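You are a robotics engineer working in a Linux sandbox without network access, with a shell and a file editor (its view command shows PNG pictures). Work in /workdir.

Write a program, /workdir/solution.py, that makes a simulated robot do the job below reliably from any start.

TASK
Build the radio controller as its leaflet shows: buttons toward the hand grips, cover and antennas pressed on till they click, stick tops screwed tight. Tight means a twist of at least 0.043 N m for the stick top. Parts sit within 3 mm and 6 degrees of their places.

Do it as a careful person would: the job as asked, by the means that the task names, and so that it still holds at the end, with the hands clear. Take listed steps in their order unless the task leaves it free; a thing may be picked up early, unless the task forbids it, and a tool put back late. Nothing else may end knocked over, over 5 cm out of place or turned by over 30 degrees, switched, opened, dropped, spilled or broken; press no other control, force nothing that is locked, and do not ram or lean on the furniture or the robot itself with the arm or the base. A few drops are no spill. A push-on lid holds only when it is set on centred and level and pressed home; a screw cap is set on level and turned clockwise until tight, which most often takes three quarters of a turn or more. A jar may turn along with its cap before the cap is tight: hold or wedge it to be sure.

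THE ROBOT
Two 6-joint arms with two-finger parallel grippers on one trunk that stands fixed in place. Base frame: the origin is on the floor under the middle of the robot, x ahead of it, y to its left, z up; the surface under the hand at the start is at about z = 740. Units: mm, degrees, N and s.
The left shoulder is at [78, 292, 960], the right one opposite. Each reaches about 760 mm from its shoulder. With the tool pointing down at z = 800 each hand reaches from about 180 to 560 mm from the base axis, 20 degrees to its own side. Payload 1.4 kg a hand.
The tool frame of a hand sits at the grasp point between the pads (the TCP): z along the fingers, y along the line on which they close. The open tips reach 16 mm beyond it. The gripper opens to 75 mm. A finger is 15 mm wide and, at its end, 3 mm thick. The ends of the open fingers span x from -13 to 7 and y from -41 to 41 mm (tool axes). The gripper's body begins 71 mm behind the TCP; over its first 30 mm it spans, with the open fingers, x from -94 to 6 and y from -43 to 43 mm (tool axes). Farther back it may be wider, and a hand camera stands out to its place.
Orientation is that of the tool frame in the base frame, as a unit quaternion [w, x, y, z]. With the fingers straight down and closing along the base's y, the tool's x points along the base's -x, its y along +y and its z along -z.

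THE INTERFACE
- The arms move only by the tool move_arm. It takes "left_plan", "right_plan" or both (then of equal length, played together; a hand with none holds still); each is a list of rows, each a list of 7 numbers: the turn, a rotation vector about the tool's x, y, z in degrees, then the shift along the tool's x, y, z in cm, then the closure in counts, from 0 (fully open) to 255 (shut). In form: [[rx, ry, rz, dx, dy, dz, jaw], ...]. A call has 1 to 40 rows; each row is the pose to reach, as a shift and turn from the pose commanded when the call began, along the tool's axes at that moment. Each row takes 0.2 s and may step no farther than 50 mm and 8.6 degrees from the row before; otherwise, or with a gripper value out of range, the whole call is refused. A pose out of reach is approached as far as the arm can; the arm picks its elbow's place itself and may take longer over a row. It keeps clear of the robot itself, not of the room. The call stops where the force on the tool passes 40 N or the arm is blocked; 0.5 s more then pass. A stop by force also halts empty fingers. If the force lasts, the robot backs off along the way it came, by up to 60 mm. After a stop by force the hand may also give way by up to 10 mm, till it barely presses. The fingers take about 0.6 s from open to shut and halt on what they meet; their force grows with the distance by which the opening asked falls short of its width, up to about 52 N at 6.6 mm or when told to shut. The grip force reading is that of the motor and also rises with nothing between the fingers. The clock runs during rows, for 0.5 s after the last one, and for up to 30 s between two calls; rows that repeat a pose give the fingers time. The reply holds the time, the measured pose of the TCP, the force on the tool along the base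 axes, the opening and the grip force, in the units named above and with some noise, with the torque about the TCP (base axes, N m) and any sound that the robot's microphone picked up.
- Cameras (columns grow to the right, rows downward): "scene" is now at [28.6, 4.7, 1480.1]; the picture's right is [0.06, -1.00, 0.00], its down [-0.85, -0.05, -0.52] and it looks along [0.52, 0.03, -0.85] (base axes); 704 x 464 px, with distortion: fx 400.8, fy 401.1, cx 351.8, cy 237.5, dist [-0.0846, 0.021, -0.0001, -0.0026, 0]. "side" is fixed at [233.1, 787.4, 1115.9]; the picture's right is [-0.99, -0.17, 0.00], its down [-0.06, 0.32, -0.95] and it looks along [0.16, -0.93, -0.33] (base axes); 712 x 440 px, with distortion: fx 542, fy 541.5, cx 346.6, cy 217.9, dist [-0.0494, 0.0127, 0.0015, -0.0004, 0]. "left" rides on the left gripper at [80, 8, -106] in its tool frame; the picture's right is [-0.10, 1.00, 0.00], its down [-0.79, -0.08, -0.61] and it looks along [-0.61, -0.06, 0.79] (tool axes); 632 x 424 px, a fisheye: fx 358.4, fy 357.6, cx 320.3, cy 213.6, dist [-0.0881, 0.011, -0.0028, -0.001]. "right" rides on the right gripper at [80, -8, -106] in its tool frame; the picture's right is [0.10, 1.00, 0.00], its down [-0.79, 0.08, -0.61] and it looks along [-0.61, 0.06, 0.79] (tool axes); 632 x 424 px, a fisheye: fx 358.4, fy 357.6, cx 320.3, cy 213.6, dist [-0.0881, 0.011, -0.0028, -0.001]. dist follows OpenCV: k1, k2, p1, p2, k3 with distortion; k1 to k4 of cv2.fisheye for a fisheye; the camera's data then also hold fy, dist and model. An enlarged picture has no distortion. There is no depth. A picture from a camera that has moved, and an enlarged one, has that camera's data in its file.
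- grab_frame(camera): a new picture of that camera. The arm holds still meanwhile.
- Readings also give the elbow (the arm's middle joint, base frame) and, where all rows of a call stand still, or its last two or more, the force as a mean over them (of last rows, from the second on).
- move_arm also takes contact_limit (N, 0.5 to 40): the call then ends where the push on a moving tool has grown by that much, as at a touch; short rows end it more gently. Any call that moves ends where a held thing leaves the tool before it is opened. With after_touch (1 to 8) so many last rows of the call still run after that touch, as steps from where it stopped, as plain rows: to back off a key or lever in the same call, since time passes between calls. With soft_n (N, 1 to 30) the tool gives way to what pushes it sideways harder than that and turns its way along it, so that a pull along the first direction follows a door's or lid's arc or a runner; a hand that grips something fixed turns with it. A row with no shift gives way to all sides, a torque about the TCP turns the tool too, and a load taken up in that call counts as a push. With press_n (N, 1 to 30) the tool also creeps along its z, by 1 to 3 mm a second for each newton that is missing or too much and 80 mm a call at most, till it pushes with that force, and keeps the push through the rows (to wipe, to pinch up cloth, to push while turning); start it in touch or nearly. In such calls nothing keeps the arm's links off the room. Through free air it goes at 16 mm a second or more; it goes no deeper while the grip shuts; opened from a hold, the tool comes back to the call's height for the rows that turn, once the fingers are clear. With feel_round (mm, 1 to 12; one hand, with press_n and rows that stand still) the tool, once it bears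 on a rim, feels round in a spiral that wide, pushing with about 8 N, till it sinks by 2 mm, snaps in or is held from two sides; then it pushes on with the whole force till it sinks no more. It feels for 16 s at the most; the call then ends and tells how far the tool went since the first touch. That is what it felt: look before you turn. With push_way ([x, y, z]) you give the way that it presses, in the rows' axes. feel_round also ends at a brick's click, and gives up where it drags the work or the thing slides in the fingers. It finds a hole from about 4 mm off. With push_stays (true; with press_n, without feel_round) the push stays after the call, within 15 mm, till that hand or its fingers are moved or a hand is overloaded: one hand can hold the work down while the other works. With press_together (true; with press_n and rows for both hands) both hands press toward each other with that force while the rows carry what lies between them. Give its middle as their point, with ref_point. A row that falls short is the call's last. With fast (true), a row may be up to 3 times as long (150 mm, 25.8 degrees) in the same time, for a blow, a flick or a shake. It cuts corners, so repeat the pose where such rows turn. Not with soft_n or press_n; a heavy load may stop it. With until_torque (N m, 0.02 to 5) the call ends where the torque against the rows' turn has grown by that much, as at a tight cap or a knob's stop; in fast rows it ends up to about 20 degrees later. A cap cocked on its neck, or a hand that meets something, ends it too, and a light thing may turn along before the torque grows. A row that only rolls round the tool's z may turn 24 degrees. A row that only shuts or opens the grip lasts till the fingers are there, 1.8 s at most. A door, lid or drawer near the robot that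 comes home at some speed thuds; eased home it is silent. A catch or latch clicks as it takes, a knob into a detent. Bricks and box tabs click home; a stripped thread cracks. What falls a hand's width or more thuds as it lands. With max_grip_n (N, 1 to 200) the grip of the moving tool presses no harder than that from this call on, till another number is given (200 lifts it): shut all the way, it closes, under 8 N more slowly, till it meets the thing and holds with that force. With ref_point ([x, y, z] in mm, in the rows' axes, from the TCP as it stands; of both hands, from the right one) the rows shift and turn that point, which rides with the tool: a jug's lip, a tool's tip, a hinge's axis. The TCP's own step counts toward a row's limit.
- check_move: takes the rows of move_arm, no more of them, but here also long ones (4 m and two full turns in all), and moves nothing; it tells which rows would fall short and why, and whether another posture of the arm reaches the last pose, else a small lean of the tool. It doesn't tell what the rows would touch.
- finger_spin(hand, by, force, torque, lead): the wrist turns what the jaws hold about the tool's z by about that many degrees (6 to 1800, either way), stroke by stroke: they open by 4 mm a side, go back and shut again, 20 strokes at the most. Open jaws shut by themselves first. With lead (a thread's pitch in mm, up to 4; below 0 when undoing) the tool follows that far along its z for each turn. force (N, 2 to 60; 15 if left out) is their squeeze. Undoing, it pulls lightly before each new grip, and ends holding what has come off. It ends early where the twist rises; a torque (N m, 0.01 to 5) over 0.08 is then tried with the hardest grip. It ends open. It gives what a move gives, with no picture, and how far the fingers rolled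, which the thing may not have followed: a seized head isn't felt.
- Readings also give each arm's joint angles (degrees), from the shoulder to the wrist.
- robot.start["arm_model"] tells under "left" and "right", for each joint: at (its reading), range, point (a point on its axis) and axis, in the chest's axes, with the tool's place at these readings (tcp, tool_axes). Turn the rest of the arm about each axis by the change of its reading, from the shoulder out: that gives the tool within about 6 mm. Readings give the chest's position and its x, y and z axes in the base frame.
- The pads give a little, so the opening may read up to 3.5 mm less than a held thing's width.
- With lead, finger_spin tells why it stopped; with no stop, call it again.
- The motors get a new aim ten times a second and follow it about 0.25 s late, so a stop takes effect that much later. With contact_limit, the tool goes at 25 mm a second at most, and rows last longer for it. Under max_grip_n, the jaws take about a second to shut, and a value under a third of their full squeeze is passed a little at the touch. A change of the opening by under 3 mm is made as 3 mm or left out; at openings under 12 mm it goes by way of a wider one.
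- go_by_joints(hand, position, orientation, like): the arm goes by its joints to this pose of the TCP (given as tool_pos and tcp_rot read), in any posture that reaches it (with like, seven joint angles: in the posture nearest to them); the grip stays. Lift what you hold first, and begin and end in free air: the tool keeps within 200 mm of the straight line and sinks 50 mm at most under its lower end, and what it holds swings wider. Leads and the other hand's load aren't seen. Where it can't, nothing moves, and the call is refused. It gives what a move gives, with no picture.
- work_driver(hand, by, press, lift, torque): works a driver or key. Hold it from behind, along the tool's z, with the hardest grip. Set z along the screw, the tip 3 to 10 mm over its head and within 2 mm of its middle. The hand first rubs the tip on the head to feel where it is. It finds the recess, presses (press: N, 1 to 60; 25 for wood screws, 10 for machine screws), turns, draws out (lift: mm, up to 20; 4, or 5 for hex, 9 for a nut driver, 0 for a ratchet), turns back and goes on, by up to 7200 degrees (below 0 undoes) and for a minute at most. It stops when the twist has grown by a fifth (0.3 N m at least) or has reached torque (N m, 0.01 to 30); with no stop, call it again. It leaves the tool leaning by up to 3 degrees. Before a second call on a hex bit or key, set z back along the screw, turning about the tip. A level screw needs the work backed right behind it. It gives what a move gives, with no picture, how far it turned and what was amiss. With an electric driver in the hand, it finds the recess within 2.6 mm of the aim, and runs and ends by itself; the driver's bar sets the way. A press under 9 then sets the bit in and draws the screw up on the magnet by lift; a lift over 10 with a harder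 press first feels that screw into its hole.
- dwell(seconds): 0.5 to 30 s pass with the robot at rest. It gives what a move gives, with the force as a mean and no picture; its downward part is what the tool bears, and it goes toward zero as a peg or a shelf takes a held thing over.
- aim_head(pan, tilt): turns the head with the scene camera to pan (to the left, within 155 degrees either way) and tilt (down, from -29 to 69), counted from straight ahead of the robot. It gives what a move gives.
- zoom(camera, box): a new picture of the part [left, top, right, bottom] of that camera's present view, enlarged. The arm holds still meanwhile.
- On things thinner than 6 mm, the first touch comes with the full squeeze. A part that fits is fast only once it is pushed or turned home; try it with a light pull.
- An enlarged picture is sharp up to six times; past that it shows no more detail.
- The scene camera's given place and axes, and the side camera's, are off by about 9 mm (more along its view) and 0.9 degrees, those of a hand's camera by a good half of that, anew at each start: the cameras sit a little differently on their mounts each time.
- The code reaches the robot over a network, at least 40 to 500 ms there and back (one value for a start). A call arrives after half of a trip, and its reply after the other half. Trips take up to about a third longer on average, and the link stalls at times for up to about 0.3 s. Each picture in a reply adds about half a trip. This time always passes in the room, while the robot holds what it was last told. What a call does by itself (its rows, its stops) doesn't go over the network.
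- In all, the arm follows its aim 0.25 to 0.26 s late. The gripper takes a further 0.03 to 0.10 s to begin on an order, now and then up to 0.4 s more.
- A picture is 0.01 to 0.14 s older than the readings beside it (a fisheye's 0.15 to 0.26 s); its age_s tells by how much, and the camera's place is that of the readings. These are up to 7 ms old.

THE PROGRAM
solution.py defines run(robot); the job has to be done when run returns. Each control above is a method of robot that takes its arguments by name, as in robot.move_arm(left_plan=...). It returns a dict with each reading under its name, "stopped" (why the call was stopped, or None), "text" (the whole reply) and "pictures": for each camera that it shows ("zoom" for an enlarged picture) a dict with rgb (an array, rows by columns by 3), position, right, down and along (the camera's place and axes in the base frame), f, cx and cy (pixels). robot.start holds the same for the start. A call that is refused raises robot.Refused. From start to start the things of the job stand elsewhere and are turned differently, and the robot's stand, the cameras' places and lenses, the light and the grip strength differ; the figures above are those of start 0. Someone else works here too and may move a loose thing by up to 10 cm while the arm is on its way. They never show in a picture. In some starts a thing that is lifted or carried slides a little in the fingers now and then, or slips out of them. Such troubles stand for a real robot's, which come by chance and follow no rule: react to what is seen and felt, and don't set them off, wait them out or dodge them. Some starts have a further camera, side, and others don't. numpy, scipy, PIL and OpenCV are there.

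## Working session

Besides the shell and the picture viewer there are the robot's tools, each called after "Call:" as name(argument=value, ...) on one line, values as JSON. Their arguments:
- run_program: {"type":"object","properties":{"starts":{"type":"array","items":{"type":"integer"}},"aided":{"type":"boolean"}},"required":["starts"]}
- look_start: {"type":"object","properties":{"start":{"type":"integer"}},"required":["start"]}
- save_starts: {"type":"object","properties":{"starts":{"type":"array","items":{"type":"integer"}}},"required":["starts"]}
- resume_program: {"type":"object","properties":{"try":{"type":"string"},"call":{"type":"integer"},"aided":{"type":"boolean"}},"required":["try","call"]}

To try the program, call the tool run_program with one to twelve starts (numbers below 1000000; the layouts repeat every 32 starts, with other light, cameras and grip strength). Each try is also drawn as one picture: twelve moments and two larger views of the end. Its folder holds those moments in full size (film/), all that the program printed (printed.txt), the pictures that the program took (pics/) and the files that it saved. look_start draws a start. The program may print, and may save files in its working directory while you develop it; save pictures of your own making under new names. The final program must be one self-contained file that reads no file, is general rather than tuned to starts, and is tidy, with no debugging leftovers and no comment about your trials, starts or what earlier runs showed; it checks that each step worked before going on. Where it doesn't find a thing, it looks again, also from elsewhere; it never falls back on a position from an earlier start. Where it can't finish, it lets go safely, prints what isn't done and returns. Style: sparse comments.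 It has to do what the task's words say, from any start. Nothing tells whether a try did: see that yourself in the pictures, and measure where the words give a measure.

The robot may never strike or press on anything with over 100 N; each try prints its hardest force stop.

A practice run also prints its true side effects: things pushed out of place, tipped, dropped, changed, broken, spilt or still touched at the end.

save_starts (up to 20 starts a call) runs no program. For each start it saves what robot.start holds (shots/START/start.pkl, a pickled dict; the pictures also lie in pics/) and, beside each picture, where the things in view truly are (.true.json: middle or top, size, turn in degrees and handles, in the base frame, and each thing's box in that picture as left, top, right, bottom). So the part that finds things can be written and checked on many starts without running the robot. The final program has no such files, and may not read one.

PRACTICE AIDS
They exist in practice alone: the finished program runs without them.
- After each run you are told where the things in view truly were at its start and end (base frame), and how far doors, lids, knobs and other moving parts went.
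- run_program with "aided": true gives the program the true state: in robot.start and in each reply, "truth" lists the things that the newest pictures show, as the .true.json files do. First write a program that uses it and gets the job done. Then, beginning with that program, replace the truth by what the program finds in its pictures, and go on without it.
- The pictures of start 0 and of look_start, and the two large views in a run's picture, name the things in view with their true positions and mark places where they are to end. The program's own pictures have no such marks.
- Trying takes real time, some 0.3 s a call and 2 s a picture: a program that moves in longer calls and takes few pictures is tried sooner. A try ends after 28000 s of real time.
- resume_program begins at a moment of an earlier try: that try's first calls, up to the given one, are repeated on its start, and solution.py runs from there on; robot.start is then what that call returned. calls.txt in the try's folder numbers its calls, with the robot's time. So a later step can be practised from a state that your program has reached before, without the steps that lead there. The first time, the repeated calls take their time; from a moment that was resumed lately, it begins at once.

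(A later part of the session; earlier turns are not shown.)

```bash
cd /workdir/dev; cat src/a_head.py src/h_space.py src/i_motion.py
```

```text
import collections
import contextlib
import copy
import functools
import itertools
import re

import cv2
import numpy as np
from scipy.linalg import block_diag
from scipy.spatial import ConvexHull
from scipy.spatial.transform import Rotation

HANDS = ('left', 'right')
TABLE = 740.0
UP = np.array([0.0, 0.0, 1.0])


# ---------------------------------------------------------------- geometry

def turn(vec):
    return cv2.Rodrigues(np.radians(np.asarray(vec, float)))[0]


def turn_of(R):
    return Rotation.from_matrix(R[:3, :3]).as_rotvec(degrees=True)


def frame(p=(0, 0, 0), R=None):
    T = np.eye(4)
    T[:3, 3] = p
    if R is not None:
        T[:3, :3] = R
    return T


def flat(x, y, yaw=0.0, z=TABLE):
    return frame((x, y, z), turn((0, 0, yaw)))


def inv(T):
    return frame(-T[:3, :3].T @ T[:3, 3], T[:3, :3].T)


def apply(T, pts):
    return np.asarray(pts, float) @ T[:3, :3].T + T[:3, 3]


def raised(T, dz):
    return frame((0, 0, dz)) @ T


def yaw_of(T):
    return np.degrees(np.arctan2(T[1, 0] - T[0, 1], T[0, 0] + T[1, 1]))


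def bearing(v):
    return np.degrees(np.arctan2(v[1], v[0]))


def lean_of(T):
    return np.degrees(np.arccos(np.clip(T[2, 2], -1, 1)))


def norm(v):
    return np.linalg.norm(v, axis=-1)


def unit(v):
    return v / np.maximum(norm(v), 1e-9)[..., None]


def gap_between(A, B):
    return norm(A[:3, 3] - B[:3, 3]), norm(turn_of(inv(A) @ B))


def blend(A, B, s):
    return frame(A[:3, 3] + s * (B[:3, 3] - A[:3, 3]), A[:3, :3] @ turn(s * turn_of(inv(A) @ B)))


def ramp(x, zero, one):
    return np.clip((x - zero) / (one - zero), 0, 1)


def nudge(T, d):
    """T shifted by d[:3] mm and turned by d[3:] degrees in its own axes."""
    return T @ frame(d[:3], turn(d[3:]))


def offset(A, B):
    D = inv(A) @ B
    return np.r_[D[:3, 3], turn_of(D)]


def carry(T):
    """Matrix that restates a small nudge of a frame as the nudge of a frame T that rides on it."""
    Rt, (x, y, z) = T[:3, :3].T, T[:3, 3]
    M = np.zeros((6, 6))
    M[:3, :3] = M[3:, 3:] = Rt
    M[:3, 3:] = np.radians(Rt @ [[0, z, -y], [-z, 0, x], [y, -x, 0]])
    return M


def tool_down(p, heading, tilt=0.0):
    """Tool pose whose camera looks toward `heading`, with the fingers leaning that way by `tilt`."""
    return frame(p, turn((0, 0, heading)) @ turn((0, 180 - tilt, 0)))


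# -------------------------------------------------------------- kinematics

BASE = {'left': np.array([60.0, 300.0, 960.0]), 'right': np.array([60.0, -300.0, 960.0])}
WRIST_TO_TCP = np.array([44.0, 0.0, 166.3])
FLIP = np.diag([-1.0, 1.0, -1.0])
UPPER, FORE, FORE_BEND, WRIST = 264.0, np.hypot(245, 60), np.degrees(np.arctan2(60, 245)), 74.0
JOINT_AXES = (2, 1, 1, 1, 0, 2)
JOINT_LOW = np.array([-148.0, -88, -76, -178, -88, -118])
JOINT_HIGH = np.array([148.0, 118, 85, -2, 88, 118])


def joints_from_reading(hand, q):
    s = -1 if hand == 'left' else 1
    return np.array([s * q[0], q[1], q[3] - 90, q[4] - 90, -s * (q[5] - 90), -s * q[6]])


def chain(hand, a):
    """Frames of the six joints and of the tool."""
    steps = ((BASE[hand], (0, 0, a[0])), ((20, 0, 0), (0, a[1], 0)), ((0, 0, UPPER), (0, a[2], 0)),
             ((245, 0, 60), (0, a[3], 0)), ((0, 0, -WRIST), (a[4], 0, 0)), ((0, 0, 0), (0, 0, a[5])))
    T, out = np.eye(4), []
    for p, r in steps:
        T = T @ frame(p, turn(r))
        out.append(T)
    return out + [T @ frame(FLIP @ WRIST_TO_TCP, FLIP)]


def solve_arm(hand, T):
    """Joint angles for a tool pose, and how much reach is to spare in mm."""
    w = T[:3, 3] - T[:3, :3] @ WRIST_TO_TCP - BASE[hand]
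    a0 = bearing(w)
    M = turn((0, 0, -a0)) @ T[:3, :3] @ FLIP
    pitch = np.arctan2(M[0, 2], M[2, 2])
    r, z = np.hypot(w[0], w[1]) - 20 + WRIST * np.sin(pitch), w[2] + WRIST * np.cos(pitch)
    span = np.hypot(r, z)
    d = np.clip(span, 20, UPPER + FORE - 1e-6)
    a1 = np.degrees(np.arctan2(r, z) - np.arccos((UPPER ** 2 + d * d - FORE ** 2) / (2 * UPPER * d)))
    a2 = 90 + FORE_BEND - np.degrees(np.arccos((UPPER ** 2 + FORE ** 2 - d * d) / (2 * UPPER * FORE)))
    a = [a0, a1, a2, np.degrees(pitch) - a1 - a2, -np.degrees(np.arcsin(np.clip(M[1, 2], -1, 1))),
         np.degrees(np.arctan2(M[1, 0], M[1, 1]))]
    return np.array(a), UPPER + FORE - span


# -------------------------------------------------------------- free space

# Points of the gripper, each with the distance that the controller keeps between it and the robot's base plate.
GUARD = np.array([(x, y, z, 36) for x in (-89, -42, 5) for y in (-62, -31, 0, 31, 62) for z in (-69, -55)]
                 + [(-6, s * (36 - z / 4.6), z, 48) for s in (-1, 1) for z in (13, -9, -31, -53)] + [(90, 0, -120, 54)])
# Ways to bend a path, in degrees round the arm's base and in mm away from it.
DETOURS = ((0, 0), (0, -70), (0, 60), (12, -30), (-12, -30), (0, -150))
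# How far the hand may go beyond the mat's edge, behind which there may be a wall.
HEM = 11.0


def other(hand):
    return HANDS[hand == 'left']


def lookout(hand, inward, radius, tilt=0, z=1000):
    azimuth = inward if hand == 'right' else -inward
    return tool_down(np.r_[(BASE[hand] + radius * turn((0, 0, azimuth))[:, 0])[:2], z], azimuth, tilt)


def lookout_over(hand, point):
    way = (point - BASE[hand])[:2]
    return lookout(hand, bearing(way) * (1 if hand == 'right' else -1), np.clip(norm(way) - 80, 260, 450), 0, 900)


def berth(world, hand):
    """Where an idle hand waits: as far to its own side as is known to be free."""
    space, skin = Space(world, hand), gripper_skin(hand, 45)
    poses = [lookout(hand, inward, 220, 0, 970) for inward in range(-15, 31, 5)]
    return next((T for T in poses if space.wall_room(space.swept(T, skin)) > 12), poses[-1])


class Space:
    """What one hand has to keep clear of, with the other hand where it is or at the pose `idle`."""

    def __init__(self, world, hand, without=(), idle=None):
        self.hand, self.arm, self.inland = hand, world.arms[hand], world.inland
        self.things = [(t.shape, t.pose(), 0 if t.built or t is world.shell else 2.5) for t in world.things
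                       if t.placed and t not in without and not isinstance(t.parent, Arm)]
        self.rods = np.array([(*apply(T, (0, 0, z)), 5 + 2 * margin) for shape, T, margin in self.things
                              for z in np.arange(shape.size[2] - 4, 30, -8)]).reshape(-1, 4)
        links = chain(other(hand), solve_arm(other(hand), world.arms[other(hand)].pose() if idle is None else idle)[0])
        self.tall = [(world.leaflet.shape, world.leaflet.pose(), 14 + 3 * world.bumps)] * world.leaflet.placed
        known = [world.mat, world.open_air] + [b[:2] + circle(150, 50, 0, 12) for b in BASE.values()]
        known += [t.pose()[:2, 3] + circle(22, n=12) for t in world.things + [world.leaflet]
                  if t.placed and not isinstance(t.parent, Arm)]
        self.tall += [(gripper_shape(75, 18), links[-1], 30), (LINKS[2], links[2], 25), (LINKS[3], links[3], 30)]
        self.walls = ConvexHull(np.vstack(known)).equations + [0, 0, 6 * world.bumps]

    def swept(self, T, skin):
        """Points of the hand and the wrist for a tool pose."""
        return np.vstack([apply(T, skin), apply(chain(self.hand, solve_arm(self.hand, T)[0])[3], WRIST_SKIN)])

    def wall_room(self, pts):
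        return -(pts[:, :2] @ self.walls[:, :2].T + self.walls[:, 2]).max()

    def rod_room(self, T, gap):
        """The hand's distance from thin upright things, which could slip between the points of its skin."""
        return (gripper_shape(round(gap), 0).distance(apply(inv(T), self.rods[:, :3])) - self.rods[:, 3]).min(initial=60)

    def room(self, pts, bodies, hem=0.0):
        least = min(2 * (pts[:, 2].min() - TABLE), self.wall_room(pts) + hem, 30)
        for shape, T, margin in bodies:
            near = pts[norm(pts[:, :2] - apply(T, shape.middle)[:2]) < shape.radius + margin + max(least, 0)]
            if len(near):
                least = min(least, shape.distance(apply(inv(T), near)).min() - margin)
        return least

    def passes(self, T, gap, pts, above, aside):
        """Whether the hand at T, with these points, goes by all things with that much room above or beside them."""
        sunk = pts[pts[:, 2] < TABLE + 110 + above] - (above - aside) * UP
        return pts[:, 2].min() > TABLE + above - 8 and self.rod_room(raised(T, aside - above), gap) > aside - 8 and all(
            shape.box_distance(apply(inv(P), sunk)).min(initial=np.inf) > aside for shape, P, _ in self.things)

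    def strain(self, T):
        """0 for a pose in easy reach, up to about 2 at the arm's limits, infinite beyond."""
        a, spare = self.arm.joints_for(T)
        slack, room = self.arm.slack(a).min(), 30
        if spare < Arm.SPARE or slack < 0:
            return np.inf
        if T[0, 3] < 345:
            pts = apply(chain(self.hand, a)[-1], GUARD[:, :3])
            plate = np.hypot(np.maximum(pts[:, 0] - 130, 0), np.maximum(np.abs(pts[:, 2] - 826) - 24, 0))
            room = min((plate - GUARD[:, 3]).min(), norm((pts[-1] - BASE[self.hand])[:2]) - 86)
        return np.inf if room < 2 else 2.5 * ramp(spare, 30, 3) ** 3 + ramp(slack, 8, 0) ** 2 + ramp(room, 12, 2) ** 2

    def eased(self, T):
        """The pose itself, or a near one that is within reach and clear of the base plate."""
        T = self.arm.within_reach(T)
        a = self.arm.joints_for(T)[0]
        stopped = self.arm.slack(a)[3] < 0
        way = -turn((0, 0, a[0]))[:, 0] if stopped else np.array([1, 0, 0])
        shifts = (0, 2, 4, 7, 11, 16, 24, 34) if T[0, 3] < 300 or stopped else ()
        return next((P for shift in shifts if self.strain(P := frame(shift * way) @ T) < np.inf), T)

    def polar(self, T):
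        a, wrist = solve_arm(self.hand, T)[0], apply(T, -WRIST_TO_TCP) - BASE[self.hand]
        return np.array([a[0], norm(wrist[:2]), T[2, 3], a[1:4].sum(), a[4], a[5]])

    def from_polar(self, u):
        """The pose for such values or a slightly lower one, if the arm can take it."""
        R = turn((0, 0, u[0])) @ turn((0, u[3], 0)) @ turn((u[4], 0, 0)) @ turn((0, 0, u[5])) @ FLIP
        x, y, _ = BASE[self.hand] + u[1] * turn((0, 0, u[0]))[:, 0] + R @ WRIST_TO_TCP
        return next((T for drop in (0, 10, 20) if self.strain(T := self.eased(frame((x, y, u[2] - drop), R))) < np.inf), None)

    def curve(self, first, last, detour, height):
        """Closely spaced polar values along a bent path at a height."""
        angles = np.linspace(0, np.pi, 40)
        us = first + np.outer((1 - np.cos(angles)) / 2, last - first) + np.outer(np.sin(angles), (*detour, 0, 0, 0, 0))
        us[:, 2] = np.maximum(us[:, 2], height)
        marks = np.r_[0, np.cumsum(np.abs(np.diff(us, axis=0) / (1.8, 16, 40, 5, 5, 7)).max(1) + 1e-6)]
        return np.transpose([np.interp(np.linspace(0, marks[-1], 3 + int(marks[-1])), marks, values) for values in us.T])

    def climbs(self, low, high, skin):
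        """Whether the way between a pose and one that may not be right above it is as free as the lower one."""
        rooms = [self.room(self.swept(blend(low, high, s), skin), self.things) for s in np.linspace(0, 0.8, 5)]
        return min(rooms) > min(rooms[0], 5) - 2.5

    def route(self, goal, skin, gap, laden):
        """Tool poses that lead up, across and down to the goal, as low as is safe and with a load over the mat."""
        ends = self.arm.pose(), goal
        (first, last), rooms = map(self.polar, ends), [self.room(self.swept(T, skin), self.tall) for T in ends]
        brink = min(-5, *(self.wall_room(self.swept(T, skin)) - 1 for T in ends))
        inland = min(70, *(self.inland(T[:2, 3]) - 8 for T in ends)) if laden else -np.inf
        rules = [(24, 20, 1, 4, inland), (24, 8, 1, 4, inland), (17, 8, 8, 0, inland), (17, 8, 8, 0, -np.inf)]
        heights = np.arange(min(first[2], last[2]), 1090, 15) if rooms[1] > -HEM - 2 else ()
        for (above, aside, give, gain, inland), height in grid(dict.fromkeys(rules), heights):
            for detour in DETOURS:
                us, path = self.curve(first, last, detour, height), []
                for k, u in enumerate(us):
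                    if (T := self.from_polar(u)) is None or laden and self.inland(T[:2, 3]) < inland:
                        break
                    pts, need = self.swept(T, skin), min(rooms[0] + gain * k, rooms[1] + gain * (len(us) - 1 - k), 3) - give
                    if self.room(pts, self.tall) < need or self.wall_room(pts) < brink \
                            or not self.passes(T, gap, pts, above, min(aside, 8 + 3 * min(k, len(us) - 1 - k))):
                        break
                    path.append(T)
                if len(path) == len(us) and self.climbs(ends[0], path[0], skin) and self.climbs(goal, path[-1], skin):
                    return path + [goal]
                if not 0 < len(path) < len(us) - 1:
                    break
        return None


# ------------------------------------------------------------------ motion

# How far a joint's aim has to lead it before it moves, in degrees.
BAND = np.array([0.14, 0.35, 0.31, 0.24, 0.19, 0.19])
# N m for each degree between a joint and its aim.
STIFFNESS = np.array([1.3, 1.25, 1.25, 0.27, 0.27, 0.27])


class Trouble(Exception):
    """Something went wrong that another try may mend."""


class Stuck(Exception):
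    """The job can't be finished."""


class Motion:
    """Moves the tools to true poses, keeping track of what the joints were last told."""

    def __init__(self, robot, world):
        self.robot, self.world = robot, world
        self.aim = {hand: arm.joints for hand, arm in world.arms.items()}
        self.jaw = {hand: 0 for hand in HANDS}
        self.clicks = 0

    def play(self, hand, aims, gap=None, free=True, **options):
        arm, back = self.world.arms[hand], inv(chain(hand, self.aim[hand])[-1])
        if gap is not None:
            self.jaw[hand] = int(np.clip(round(255 * (1 - gap / 75)), 0, 255))
        steps = [back @ chain(hand, a)[-1] for a in aims]
        rows = [[*map(float, turn_of(D)), *map(float, D[:3, 3] / 10), self.jaw[hand]] for D in steps]
        try:
            before, reply = arm.joints, self.robot.move_arm(**{hand + '_plan': rows}, **options)
        except self.robot.Refused as refusal:
            raise Trouble(f'a move of the {hand} arm was refused: {refusal}')
        arm.read(reply)
        self.world.shake(arm, (0.95 if free else 0.5) * np.exp(-np.abs(arm.joints - before).sum() / 40))
        self.clicks += 'snap' in reply['text'] or 'click' in reply['text']
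        self.world.bumps += 'leant on' in reply['text']
        if reply['stopped'] or 'out of reach' in reply['text']:
            barred = not reply['stopped'] and re.search(r'row (\d+): the arm would meet', reply['text'])
            self.aim[hand] = [self.aim[hand], *aims][int(barred[1]) - 1] if barred else arm.joints
            raise Trouble(f"{hand} arm: {str(reply['stopped'] or 'out of reach').split(';')[0]}")
        self.aim[hand] = aims[-1]
        if free:
            # In free air, what the joints miss beyond their friction is the load's weight or an error of the aim.
            miss = arm.joints - functools.reduce(lambda a, aim: np.clip(a, aim - BAND, aim + BAND), aims, before)
            shift, angle = gap_between(*(chain(hand, a)[-1] for a in (arm.joints, arm.joints - miss)))
            if shift > 35 or angle > 5 or 'leant on' in reply['text']:
                raise Trouble(f'the {hand} arm is held back by something')
            self.aim[hand] = aims[-1] + 0.2 * miss / max(1, np.abs(miss).max())
        return reply

    def settle(self, hand):
        """Wait till the arm has stopped swinging."""
        arm = self.world.arms[hand]
        for _ in range(5):
            before = arm.joints
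            self.play(hand, [self.aim[hand]])
            if np.abs(arm.joints - before).max() < 0.45:
                break

    def relax(self, hand):
        self.play(hand, np.linspace(self.aim[hand], self.world.arms[hand].joints, 6)[1:], free=False)

    def leads(self, hand, joints):
        """Aims that make the joints follow a path in spite of their friction."""
        last, side, aims = self.world.arms[hand].joints, 0, []
        for a in joints:
            side, last = np.clip(side + (a - last) / 0.07, -1, 1), a
            aims.append(a + side * BAND)
        return aims

    def steps(self, hand, poses, pace):
        """Joint angles for rows through the poses, eased at both ends, at up to `pace` mm a row."""
        arm = self.world.arms[hand]
        poses = [arm.pose()] + [arm.within_reach(T) for T in poses]
        poses[1:] = [blend(A, B, s) for A, B in zip(poses, poses[1:])
                     for s in np.linspace(0, 1, 2 + int(gap_between(A, B)[0] / 8))[1:]]
        bends = np.abs(np.diff([arm.joints_for(T)[0][:3] for T in poses], axis=0))
        gaps = np.c_[list(map(gap_between, poses, poses[1:])), bends]
        marks = np.r_[0, np.cumsum((gaps / (pace, 7.5, 5, 5, 6)).max(1) + 1e-6)]
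        n = int(np.ceil(marks[-1] + (1.7 if marks[-1] * pace > 15 else 0)))
        speed = np.minimum(np.minimum(np.arange(n) + 1.3, n - np.arange(n) - 0.2) / 2.6, 1)
        at = np.interp(np.cumsum(speed) / speed.sum() * marks[-1], marks, np.arange(len(poses)))
        return [arm.joints_for(blend(poses[k], poses[k + 1], s - k))[0]
                for s, k in zip(at, np.minimum(at.astype(int), len(poses) - 2))]

    def follow(self, hand, poses, pace=12.0, gap=None, free=True):
        aims = self.leads(hand, self.steps(hand, poses, pace))
        for k in range(0, len(aims), 40):
            self.play(hand, aims[k:k + 40], gap, free)

    def travel(self, hand, goal, gap=None):
        arm, held, space = self.world.arms[hand], self.world.held(hand), Space(self.world, hand)
        goal, skin = space.eased(goal), gripper_skin(hand, gap or arm.gap)[::2]
        skin = np.vstack([skin, apply(held.T, held.shape.skin())]) if held else skin
        if (path := space.route(goal, skin, gap or arm.gap, bool(held))) is None:
            if arm.pose()[2, 3] < TABLE + 130:
                self.rise(hand, 20)
            raise Trouble(f'the {hand} arm has no clear way')
        corners = [k for k, end in ((1, arm.pose()), (-1, goal)) if gap_between(path[k - 1], end)[0] > 4]
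        for leg in np.split(np.array(path), corners):
            self.follow(hand, leg, 25 if held else 34, gap)
        self.settle(hand)
        if gap_between(arm.pose(), goal)[0] > 20:
            raise Trouble(f'the {hand} arm falls short of its goal')

    def rise(self, hand, height):
        space = Space(self.world, hand)
        self.follow(hand, [space.eased(raised(space.arm.pose(), h)) for h in np.linspace(0, height, 5)[1:]], 9)

    def grip(self, hand, gap, force=200):
        return self.play(hand, [self.aim[hand]] * (2 if force == 200 else 5), gap, free=False, max_grip_n=force)

    def twist(self, hand, point):
        """Torque in N m that the tool feels about the vertical through a point."""
        reply = self.play(hand, [self.aim[hand]] * 8, free=False)
        lever = (self.world.arms[hand].pose()[:3, 3] - point) / 1000
        return reply[hand + '_moment'][2] + np.cross(lever, reply[hand + '_force'])[2]

    def press(self, hand, point, force, rows=4):
        """Bear straight down at a point, by aiming each joint as far beyond its place as that force takes."""
        arm = self.world.arms[hand]
        T = arm.pose()
        lever = (carry(inv(T) @ frame(point)) @ arm.levers(arm.links))[2]
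        lead = -np.degrees(lever) / 1000 * force / STIFFNESS
        aim = arm.joints + lead + np.clip(lead, -BAND, BAND) * 0.7
        return self.play(hand, np.linspace(self.aim[hand], aim, rows + 1)[1:], free=False)
```

```bash
cd /workdir/dev; cat src/j_plan.py src/f_world.py
```

```text
# ---------------------------------------------------------------- planning

# Sides to pinch as (heading, width), heights for the fingers' lowest point, and how high the pinched wall is.
HOLDS = {'red': ([(0, 40)], (12.5,), 22), 'blue': ([(0, 40)], (12.5,), 22),
         'battery': ([(0, 30), (90, 46)], (12.3,), 20.6), 'module': ([(0, 14), (90, 44)], (13.5, 17), 25.7),
         'cover': ([(0, 58), (180, 58)], (4.5,), 14.2), 'top': ([(0, 15)], (4,), 16.6),
         'antenna': ([(0, 13.5)], (24, 36, 48), 84)}
# How far from its foot a part is pinched when it lies on its side.
WAISTS = {'red': (13,), 'blue': (13,), 'battery': (13,), 'module': (16,), 'top': (10,), 'antenna': (36, 52), 'cover': ()}
TILTS = (-35, -30, -24, -12, 0, 8, 16, 23, 30, 36, 41, 45, 48, 51, 54, 56, 58, 60, 63, 66, 70)
SKEWS = (-49, -42, -28, -14, 0, 14, 28, 42, 49)
# How far the hand may lean sideways to fetch a part that it can't get otherwise.
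ROLLS = collections.defaultdict(lambda: (0, 7, 14), cover=(0,), antenna=(0,), top=(0, 14, 25, 33))
Way = collections.namedtuple('Way', 'cost take leave final', defaults=(np.inf, None, None, False))
PAD = np.array([(x, 0, z) for z in np.arange(-12, TIP + 0.1) for x in np.arange(FINGER_EDGE, -30, -1)
                if x > np.interp(-z, -FINGER[:, 0], FINGER[:, 1])])


class Grasp:
    """A tool pose in a part's frame. One with `slack` is askew or off centre, and only fit to fetch the part."""

    def __init__(self, heading, width, low, wall, tilt, spot=(0, 0), skew=0, slack=0, rest=np.eye(4), roll=0):
        T = flat(0, 0, heading + skew, 0) @ frame(R=turn((roll, 0, 0))) @ tool_down((0, 0, 0), 0, tilt)
        pad = apply(T, PAD)
        lift = low - pad[:, 2].min()
        touch = pad[pad[:, 2] + lift < min(wall, low + 13)].mean(0)
        self.T = inv(rest) @ frame((*(spot - touch[:2]), lift)) @ T
        self.point = apply(inv(rest), (*spot, touch[2] + lift))
        self.across = (inv(rest) @ flat(0, 0, heading))[:3, 1]
        self.width, self.tilt, self.skew, self.roll, self.slack = width, tilt, skew, roll, slack


def usable(kind, grasps):
    return [g for g in grasps if SHAPES[kind].distance(apply(g.T, BODY_SKIN)).min() > 5]


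@functools.cache
def square_grasps(kind):
    sides, lows, wall = HOLDS[kind]
    return usable(kind, [Grasp(*side, low, wall, tilt) for side in sides for low in lows for tilt in TILTS])


@functools.cache
def lying_grasps(kind):
    shape, width = SHAPES[kind], HOLDS[kind][0][-1][1]
    low = max(shape.size[1] / 2 - 6, 2.5)
    grasps = [Grasp(heading, width, low, shape.size[1], tilt, (0, shape.size[2] / 2 - waist), rest=shape.lying)
              for heading in (-90, 90) for waist in WAISTS[kind] for tilt in TILTS]
    return [g for g in usable(kind, grasps) if apply(shape.lying @ g.T, gripper_skin('left', width))[:, 2].min() > 2]


@functools.cache
def rough_grasps(kind, roll):
    (sides, lows, wall), shape, out = HOLDS[kind], SHAPES[kind], []
    if kind == 'cover':
        return [Grasp(heading, 14, 7, wall, tilt, (x, 0), slack=2)
                for heading, x, tilt in grid((-90, 90), (-66.5, 66.5), (-20, -10, 0, 10, 20))]
    for (heading, width), tilt in grid(sides, TILTS):
        low = wall - 7 if tilt > 50 and kind != 'antenna' else lows[-1]
        low = wall / 2 if roll and shape.period else low
        length, ahead = shape.size[:2].sum() - width, turn((0, 0, heading))[:2, 0]
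        skews = [s for s in SKEWS if np.tan(np.radians(abs(s))) <= length / width * bool(shape.period)]
        for skew, shift in grid(skews, {0, 7 - length / 2, length / 2 - 7} if shape.period else (-1.5,)):
            slack = width * np.cos(np.radians(skew)) + min(length, 34) * np.sin(np.radians(abs(skew))) - width + 1
            out += [Grasp(heading, width, low, wall, tilt, shift * ahead, skew, slack + roll / 7, roll=r) for r in {-roll, roll}]
    return usable(kind, out)


class Hold:
    """A grasp by one hand of a part at `pose`, whose frame is turned by `twist`, with `spare` mm to open the fingers."""

    def __init__(self, cost, hand, grasp, pose=None, twist=None, spare=0):
        self.cost, self.hand, self.grasp, self.pose, self.twist, self.spare = cost, hand, grasp, pose, twist, spare

    def tool(self):
        return self.pose @ self.twist @ self.grasp.T

    def opening(self):
        return self.grasp.width + self.grasp.slack + self.spare


def cheapest(holds, count):
    """For each hand the cheapest holds that can be had."""
    holds = sorted((h for h in holds if h.cost < np.inf), key=lambda h: h.cost)
    kept = {h for hand in HANDS for h in [k for k in holds if k.hand == hand][:count]}
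    return [h for h in holds if h in kept]


def easiest(ways):
    return min([Way(), *ways], key=lambda way: way.cost)


class Planner:
    def __init__(self, world, part, without=()):
        self.world, self.part, self.shape = world, part, part.shape
        self.spaces = {hand: Space(world, hand, (part, *without), berth(world, other(hand))) for hand in HANDS}
        self.twists = [flat(0, 0, yaw, 0) for yaw in range(0, 360, self.shape.period or 15)]
        self.toll = 2.0 if part.kind == 'antenna' else 1.5

    def bad_luck(self, hand, T):
        return sum(np.exp(-norm(np.divide(gap_between(T, tool), (30, 20))) ** 2)
                   for unlucky, tool in self.part.mishaps if unlucky == hand)

    def crowding(self, hand, T, gap):
        space = self.spaces[hand]
        pts = space.swept(T, gripper_skin(hand, gap))
        room = space.room(np.vstack([pts, pts[::2] + 45 * UP]), space.things + space.tall, HEM)
        room = min(room, space.rod_room(T, gap) / 2)
        return np.inf if room < -0.3 else 1.5 * ramp(room, 8, 0) ** 3 + 3 * ramp(space.wall_room(pts), 14, -HEM) ** 2

    def blindness(self, hand, T, pose):
        """The share of the part that tall things hide from the hand's camera."""
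        eye = apply(T, self.world.cameras[hand].T[:3, 3])
        pts = apply(pose, self.shape.middle) + np.outer(np.linspace(-0.5, 0.5, 5) * self.shape.size[1], T[:3, 1])
        screens = [BASE_PLATE] + [(shape, P) for shape, P, _ in self.spaces[hand].things if shape.size[2] > 50]
        return np.mean(sum(shape.hides(apply(inv(P), eye), apply(inv(P), pts)) for shape, P in screens) > 0)

    def hold(self, hand, grasp, pose, twists=None):
        """The easiest way for a hand to have that grasp at that pose."""
        space, best = self.spaces[hand], Hold(np.inf, hand, grasp)
        for twist in twists or self.twists:
            T = pose @ twist @ grasp.T
            if 180 - lean_of(T) > max(66.4, grasp.tilt + 3) or abs(T[2, 1]) > 0.6:
                continue
            cost = space.strain(T) + ((180 - lean_of(T)) / 45) ** 2 + (4 * T[2, 1]) ** 2 + lean_of(twist) / 15 \
                + grasp.point[2] / 150 + (1.5 + (grasp.skew / 35) ** 2 + 2 * (abs(grasp.skew) > 45)) * bool(grasp.slack)
            if cost < best.cost:
                cost += 0.3 * space.strain(space.eased(raised(T, 20))) + 0.7 * self.bad_luck(hand, T)
            for spare, toll in ((10, 0), (3.5, 1)):
                if cost + toll < best.cost:
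                    total = cost + toll + self.crowding(hand, T, grasp.width + grasp.slack + spare)
                    if total < best.cost and (total := total + 4 * self.blindness(hand, T, pose)) < best.cost:
                        best = Hold(total, hand, grasp, pose, twist, spare)
        return best

    def holds(self, grasps, pose):
        return [self.hold(hand, grasp, pose) for hand, grasp in grid(HANDS, grasps)]

    def free_spots(self, rest, yaws, count=16):
        """Poses on the mat with room to set the part down."""
        space = self.spaces['left']
        things, radius = space.things + space.tall[:-3], norm(apply(rest, self.shape.skin())[:, :2]).max()
        spots = TABLE_SPOTS[::3, ::3].reshape(-1, 3)
        spots = spots[self.world.inland(spots[:, :2]) > 30 + radius / 2]

        def room(pts):
            return np.min([shape.distance(apply(inv(T), at_height(pts[:, :2], TABLE + 3))) for shape, T, _ in things], 0)
        far = np.array([norm(spots[:, :2] - b[:2]) for b in BASE.values()])
        plenty = 130 if self.part.kind == 'antenna' else 50
        worth = np.minimum(room(spots) - radius, plenty) - 0.4 * (far.max(0) - 470).clip(0) - (far.min(0) - 480).clip(0)
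        worth -= (290 - spots[:, 0]).clip(0) + 0.4 * (80 - self.world.inland(spots[:, :2])).clip(0)
        chosen = []
        for spot in spots[np.argsort(-worth)]:
            if len(chosen) < count and all(norm(spot - near) > 35 for near in chosen):
                chosen.append(spot)
        places = [flat(*spot[:2], yaw) @ rest for spot, yaw in grid(chosen, yaws)]
        return [T for T in places if room(apply(T, self.shape.edges[::3, :3])).min() > 10]

    def upright_spots(self, count=16):
        return self.free_spots(np.eye(4), range(0, self.shape.period or 1, 30), count)

    def stood_up(self, hold, place):
        """The hold with which a part is left standing at a place, if need be tipped on an edge so that it falls upright."""
        if self.part.kind == 'antenna' or hold.grasp.T[2, 2] < -0.9:
            return self.hold(hold.hand, hold.grasp, place)
        axis = hold.grasp.across
        edge = np.cross(axis, UP) * self.shape.size / 2
        tips = [frame(s * edge, turn(s * angle * axis)) @ frame(-s * edge)
                for s, angle in grid((-1, 1), (8, 15) if self.part.lies() else (4,) * (hold.grasp.tilt > 50))]
        return self.hold(hold.hand, hold.grasp, place, [twist @ tip for tip, twist in grid([np.eye(4)] + tips, self.twists)])

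    def stopover(self, takes, places, onward):
        """The best way to put the part at one of the places, so that one of the holds `onward` can be had there."""
        ways = []
        for place in places if takes and onward else []:
            rest = min(h.cost + self.hold(h.hand, h.grasp, place).cost for h in onward)
            for take in takes if rest < np.inf else []:
                stop = self.stood_up(take, place) if lean_of(place) < 1 else self.hold(take.hand, take.grasp, place)
                ways.append(Way(take.cost + stop.cost + rest + self.toll, take, stop))
        return easiest(ways)

    def takes(self):
        kind, pose = self.part.kind, self.part.pose()
        if self.part.lies():
            return self.holds(lying_grasps(kind), pose)
        takes = self.holds(square_grasps(kind), pose)
        for roll in ROLLS[kind]:
            if min(h.cost for h in takes) > 4 + roll / 10:
                takes += self.holds(rough_grasps(kind, roll), pose)
        return takes

    def plan(self, goal, held=None, due=True):
        """The holds at which to take the part and to leave it, at the goal or at a stop on the way."""
        @functools.cache
        def seat(hand, grasp):
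            hold = Hold(np.inf, hand, grasp) if grasp.slack else self.hold(hand, grasp, goal)
            if hold.cost < np.inf:
                spare = self.world.arms[hand].joints_for(hold.tool())[1]
                hold.cost += ((180 - lean_of(grasp.T)) / 34) ** 4 + 2 * ramp(spare, 20, 5)
            return hold
        kind, lies = self.part.kind, self.part.lies()
        takes = [held] if held else cheapest(self.takes(), 200)
        direct = easiest(Way(t.cost + seat(t.hand, t.grasp).cost, t, seat(t.hand, t.grasp), True) for t in takes if due)
        seats = cheapest([seat(*way) for way in grid(HANDS, square_grasps(kind))], 2)
        if not takes or not seats or direct.cost <= takes[0].cost + seats[0].cost + self.toll:
            return direct
        steep = [t for t in takes if t.grasp.T[2, 2] < -0.4 or not lies]
        way = easiest([direct, self.stopover(cheapest(steep, 6 if lies else 3), self.upright_spots(8 if lies else 16), seats)])
        if lies and not way.take:
            grasps = [g for g in lying_grasps(kind) if g.T[2, 2] < -0.4]
            onward = cheapest([self.stood_up(Hold(0, hand, grasp), place)
                               for hand, grasp, place in grid(HANDS, grasps, self.upright_spots(2))], 8)
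            way = self.stopover(cheapest(takes, 2), self.free_spots(self.shape.lying, range(0, 360, 45), 5), onward)
        return way

    def strokes(self):
        """The hold from which a stick top is best turned, and how far it turns clockwise from there."""
        pose, best = flat(*self.part.pose()[:2, 3], 0, self.part.pose()[2, 3]), (np.inf, None, 0)
        for hand, grasp in grid(HANDS, square_grasps('top')):
            costs = []
            for twist in self.twists:
                T = raised(pose, -THREAD) @ twist @ grasp.T
                cost = self.spaces[hand].strain(T) + (grasp.tilt / 60) ** 2
                costs.append(cost if cost == np.inf else cost + 0.5 * (self.crowding(hand, T, 23) + self.bad_luck(hand, T)))
            for k, n in grid(range(len(costs)), range(2, 15)):
                cost = 14 / n + 0.6 * max(costs[k - i] for i in range(n + 1))
                if cost < best[0]:
                    best = cost, Hold(cost, hand, grasp, pose, self.twists[k], 9), 15 * n
        if best[1] is None:
            raise Trouble('no way to turn the stick top')
        return best[1:]


# ------------------------------------------------------------------- world

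SHAPES = {'shell': shell_shape(), 'cover': cover_shape(), 'red': gimbal_shape('red'), 'blue': gimbal_shape('blue'),
          'battery': battery_shape(), 'module': module_shape(), 'strip': strip_shape(), 'antenna': antenna_shape(),
          'top': top_shape(), 'leaflet': leaflet_shape()}
STRIP_TOP = 8.0
TABLE_SPOTS = np.dstack(np.meshgrid(np.arange(100, 1000, 3.5), np.arange(-700, 700, 3.5), TABLE))
# How far a thing's height and lean may be off, in mm and degrees.
STANDING, LYING, PERCHED = (0.1, 0.05), (0.7, 1.5), (10, 15)


class Thing(Node):
    """`placed`: an obstacle. `found`: its pose is known. `astray`: it may have fallen. `built`: in its seat.
    `fast`: clicked or tight. `fixed`: seen to be home, so that it moves only with the shell."""

    def __init__(self, kind, room):
        super().__init__(room)
        self.kind, self.shape = kind, SHAPES[kind]
        self.placed = self.found = self.astray = self.built = self.fast = self.fixed = False
        self.mishaps, self.vain_looks = [], 0

    def middle(self):
        return apply(self.pose(), self.shape.middle)

    def heights(self):
        return self.shape.heights(self.pose())

    def hides(self, eye, point):
        back = inv(self.pose())
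        return self.shape.hides(apply(back, eye), apply(back, [point]))[0]

    def lies(self):
        return lean_of(self.pose()) > 48


class World(Belief):
    def __init__(self, start):
        super().__init__()
        self.room, self.arms, self.cameras = Node(), {hand: Arm(hand) for hand in HANDS}, {}
        for arm in self.arms.values():
            self.add(arm, arm.prior()).read(start)
        for name, pic in start['pictures'].items():
            mount = self.arms.get(name, self.room)
            spread = spread_of(4.5, 0.45) if name in HANDS else spread_of(7, 0.6)
            self.cameras[name] = self.add(Node(mount, inv(mount.pose()) @ pose_of_picture(pic)), spread)
        *self.things, self.leaflet = [self.add(Thing(kind, self.room), np.eye(6))
                                      for kind in SHAPES for _ in range(2 if kind in ('antenna', 'top') else 1)]
        self.shell, self.cover, self.strip = (self.all(kind)[0] for kind in ('shell', 'cover', 'strip'))
        self.mat, self.bumps = np.zeros((0, 2)), 0
        self.open_air = np.vstack([oblong(920, 520, 60)] + [a.pose()[:2, 3] + circle(118) for a in self.arms.values()])

    def all(self, kind):
        return [t for t in self.things if t.kind == kind]

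    def held(self, hand):
        return next((t for t in self.things if t.parent is self.arms.get(hand)), None)

    def stand(self, thing, T, shift, yaw, play=STANDING):
        self.put(thing, self.room, T, spread_in(T, (shift, shift, play[0]), (play[1], play[1], yaw)))
        thing.placed = thing.found = True

    def jostle(self, thing, shift, yaw):
        self.loosen(thing, spread_in(thing.pose(), (shift, shift, 0), (0, 0, yaw)))

    def lose(self, thing):
        """The thing has to be sought again. Until then the place where it last stood stays an obstacle."""
        thing.astray |= thing.parent is not self.room
        thing.placed = not isinstance(thing.parent, Arm)
        thing.found = thing.built = thing.fixed = False
        self.attach(thing, self.room)

    def with_parts(self, thing):
        return [thing] + [t for t in self.things if t.parent is thing]

    def nearest(self, pts):
        return min((t.shape.distance(apply(inv(t.pose()), pts)).min() for t in self.things if t.found), default=np.inf)

    def lay_mat(self, seen, pale):
        """Outline the mat from the table spots where it shows. Its true edges are those with the pale table beside them."""
        brush = np.ones((7, 7), np.uint8)
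        seen = cv2.morphologyEx(seen.astype(np.uint8), cv2.MORPH_OPEN, brush)
        rim, most = seen > cv2.erode(seen, None), 0
        pts, weight = TABLE_SPOTS[rim][:, :2], cv2.dilate(pale, brush)[rim]
        for yaw in np.arange(0, 90, 0.25) if rim.any() else ():
            R = turn((0, 0, yaw))[:2, :2]
            reach = pts @ np.c_[R, -R]
            x1, y1, x0, y0 = sides = reach.max(0)
            support = weight @ ramp((sides - reach).min(1), 12, 0)
            if support > most:
                most, self.mat = support, span(-x0, x1, -y0, y1) @ R.T

    def inland(self, pts):
        """How far points lie within the part of the table that is known."""
        rim = ConvexHull(np.vstack([self.mat] + [t.pose()[:2, 3] + circle(20, n=8) for t in self.things
                                                 if t.placed and t.parent is self.room])).equations
        return -(pts @ rim[:, :2].T + rim[:, 2]).max(-1)

    def pinch(self, part, arm, grasp):
        """The closed fingers centre a part and turn its sides toward their pads."""
        self.attach(part, arm)
        point, skew, M = grasp.point, abs(grasp.skew) / 2, carry(frame(-grasp.point))
        turns = abs(grasp.roll) * (np.abs(np.cross(UP, grasp.across)) + 0.12) + skew * UP
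        spread = spread_in(part.T, (0.6 + skew / 5, 4, 0.5), (3, 1, 4)) + spread_of(0, turns)
        self.loosen(part, M @ spread @ M.T)
        across = grasp.across if part.shape.period else unit(part.T[1, :3] * [1, 1, 0])
        T = frame(R=turn(np.degrees(np.cross(part.T[:3, :3] @ across, (0, 1, 0)))) @ part.T[:3, :3])
        T[:3, 3] = apply(part.T, point) * [1, 0, 1] - apply(T, point)
        rows = [np.r_[across, np.radians(np.cross(point, across))] / (0.3 + skew / 10),
                np.r_[0, 0, 0, np.cross(UP, across)] / 0.5, np.r_[0, 0, 0, UP] / (0.5 + skew)]
        self.observe(arm, part, Fit(T, np.array(rows)))
```

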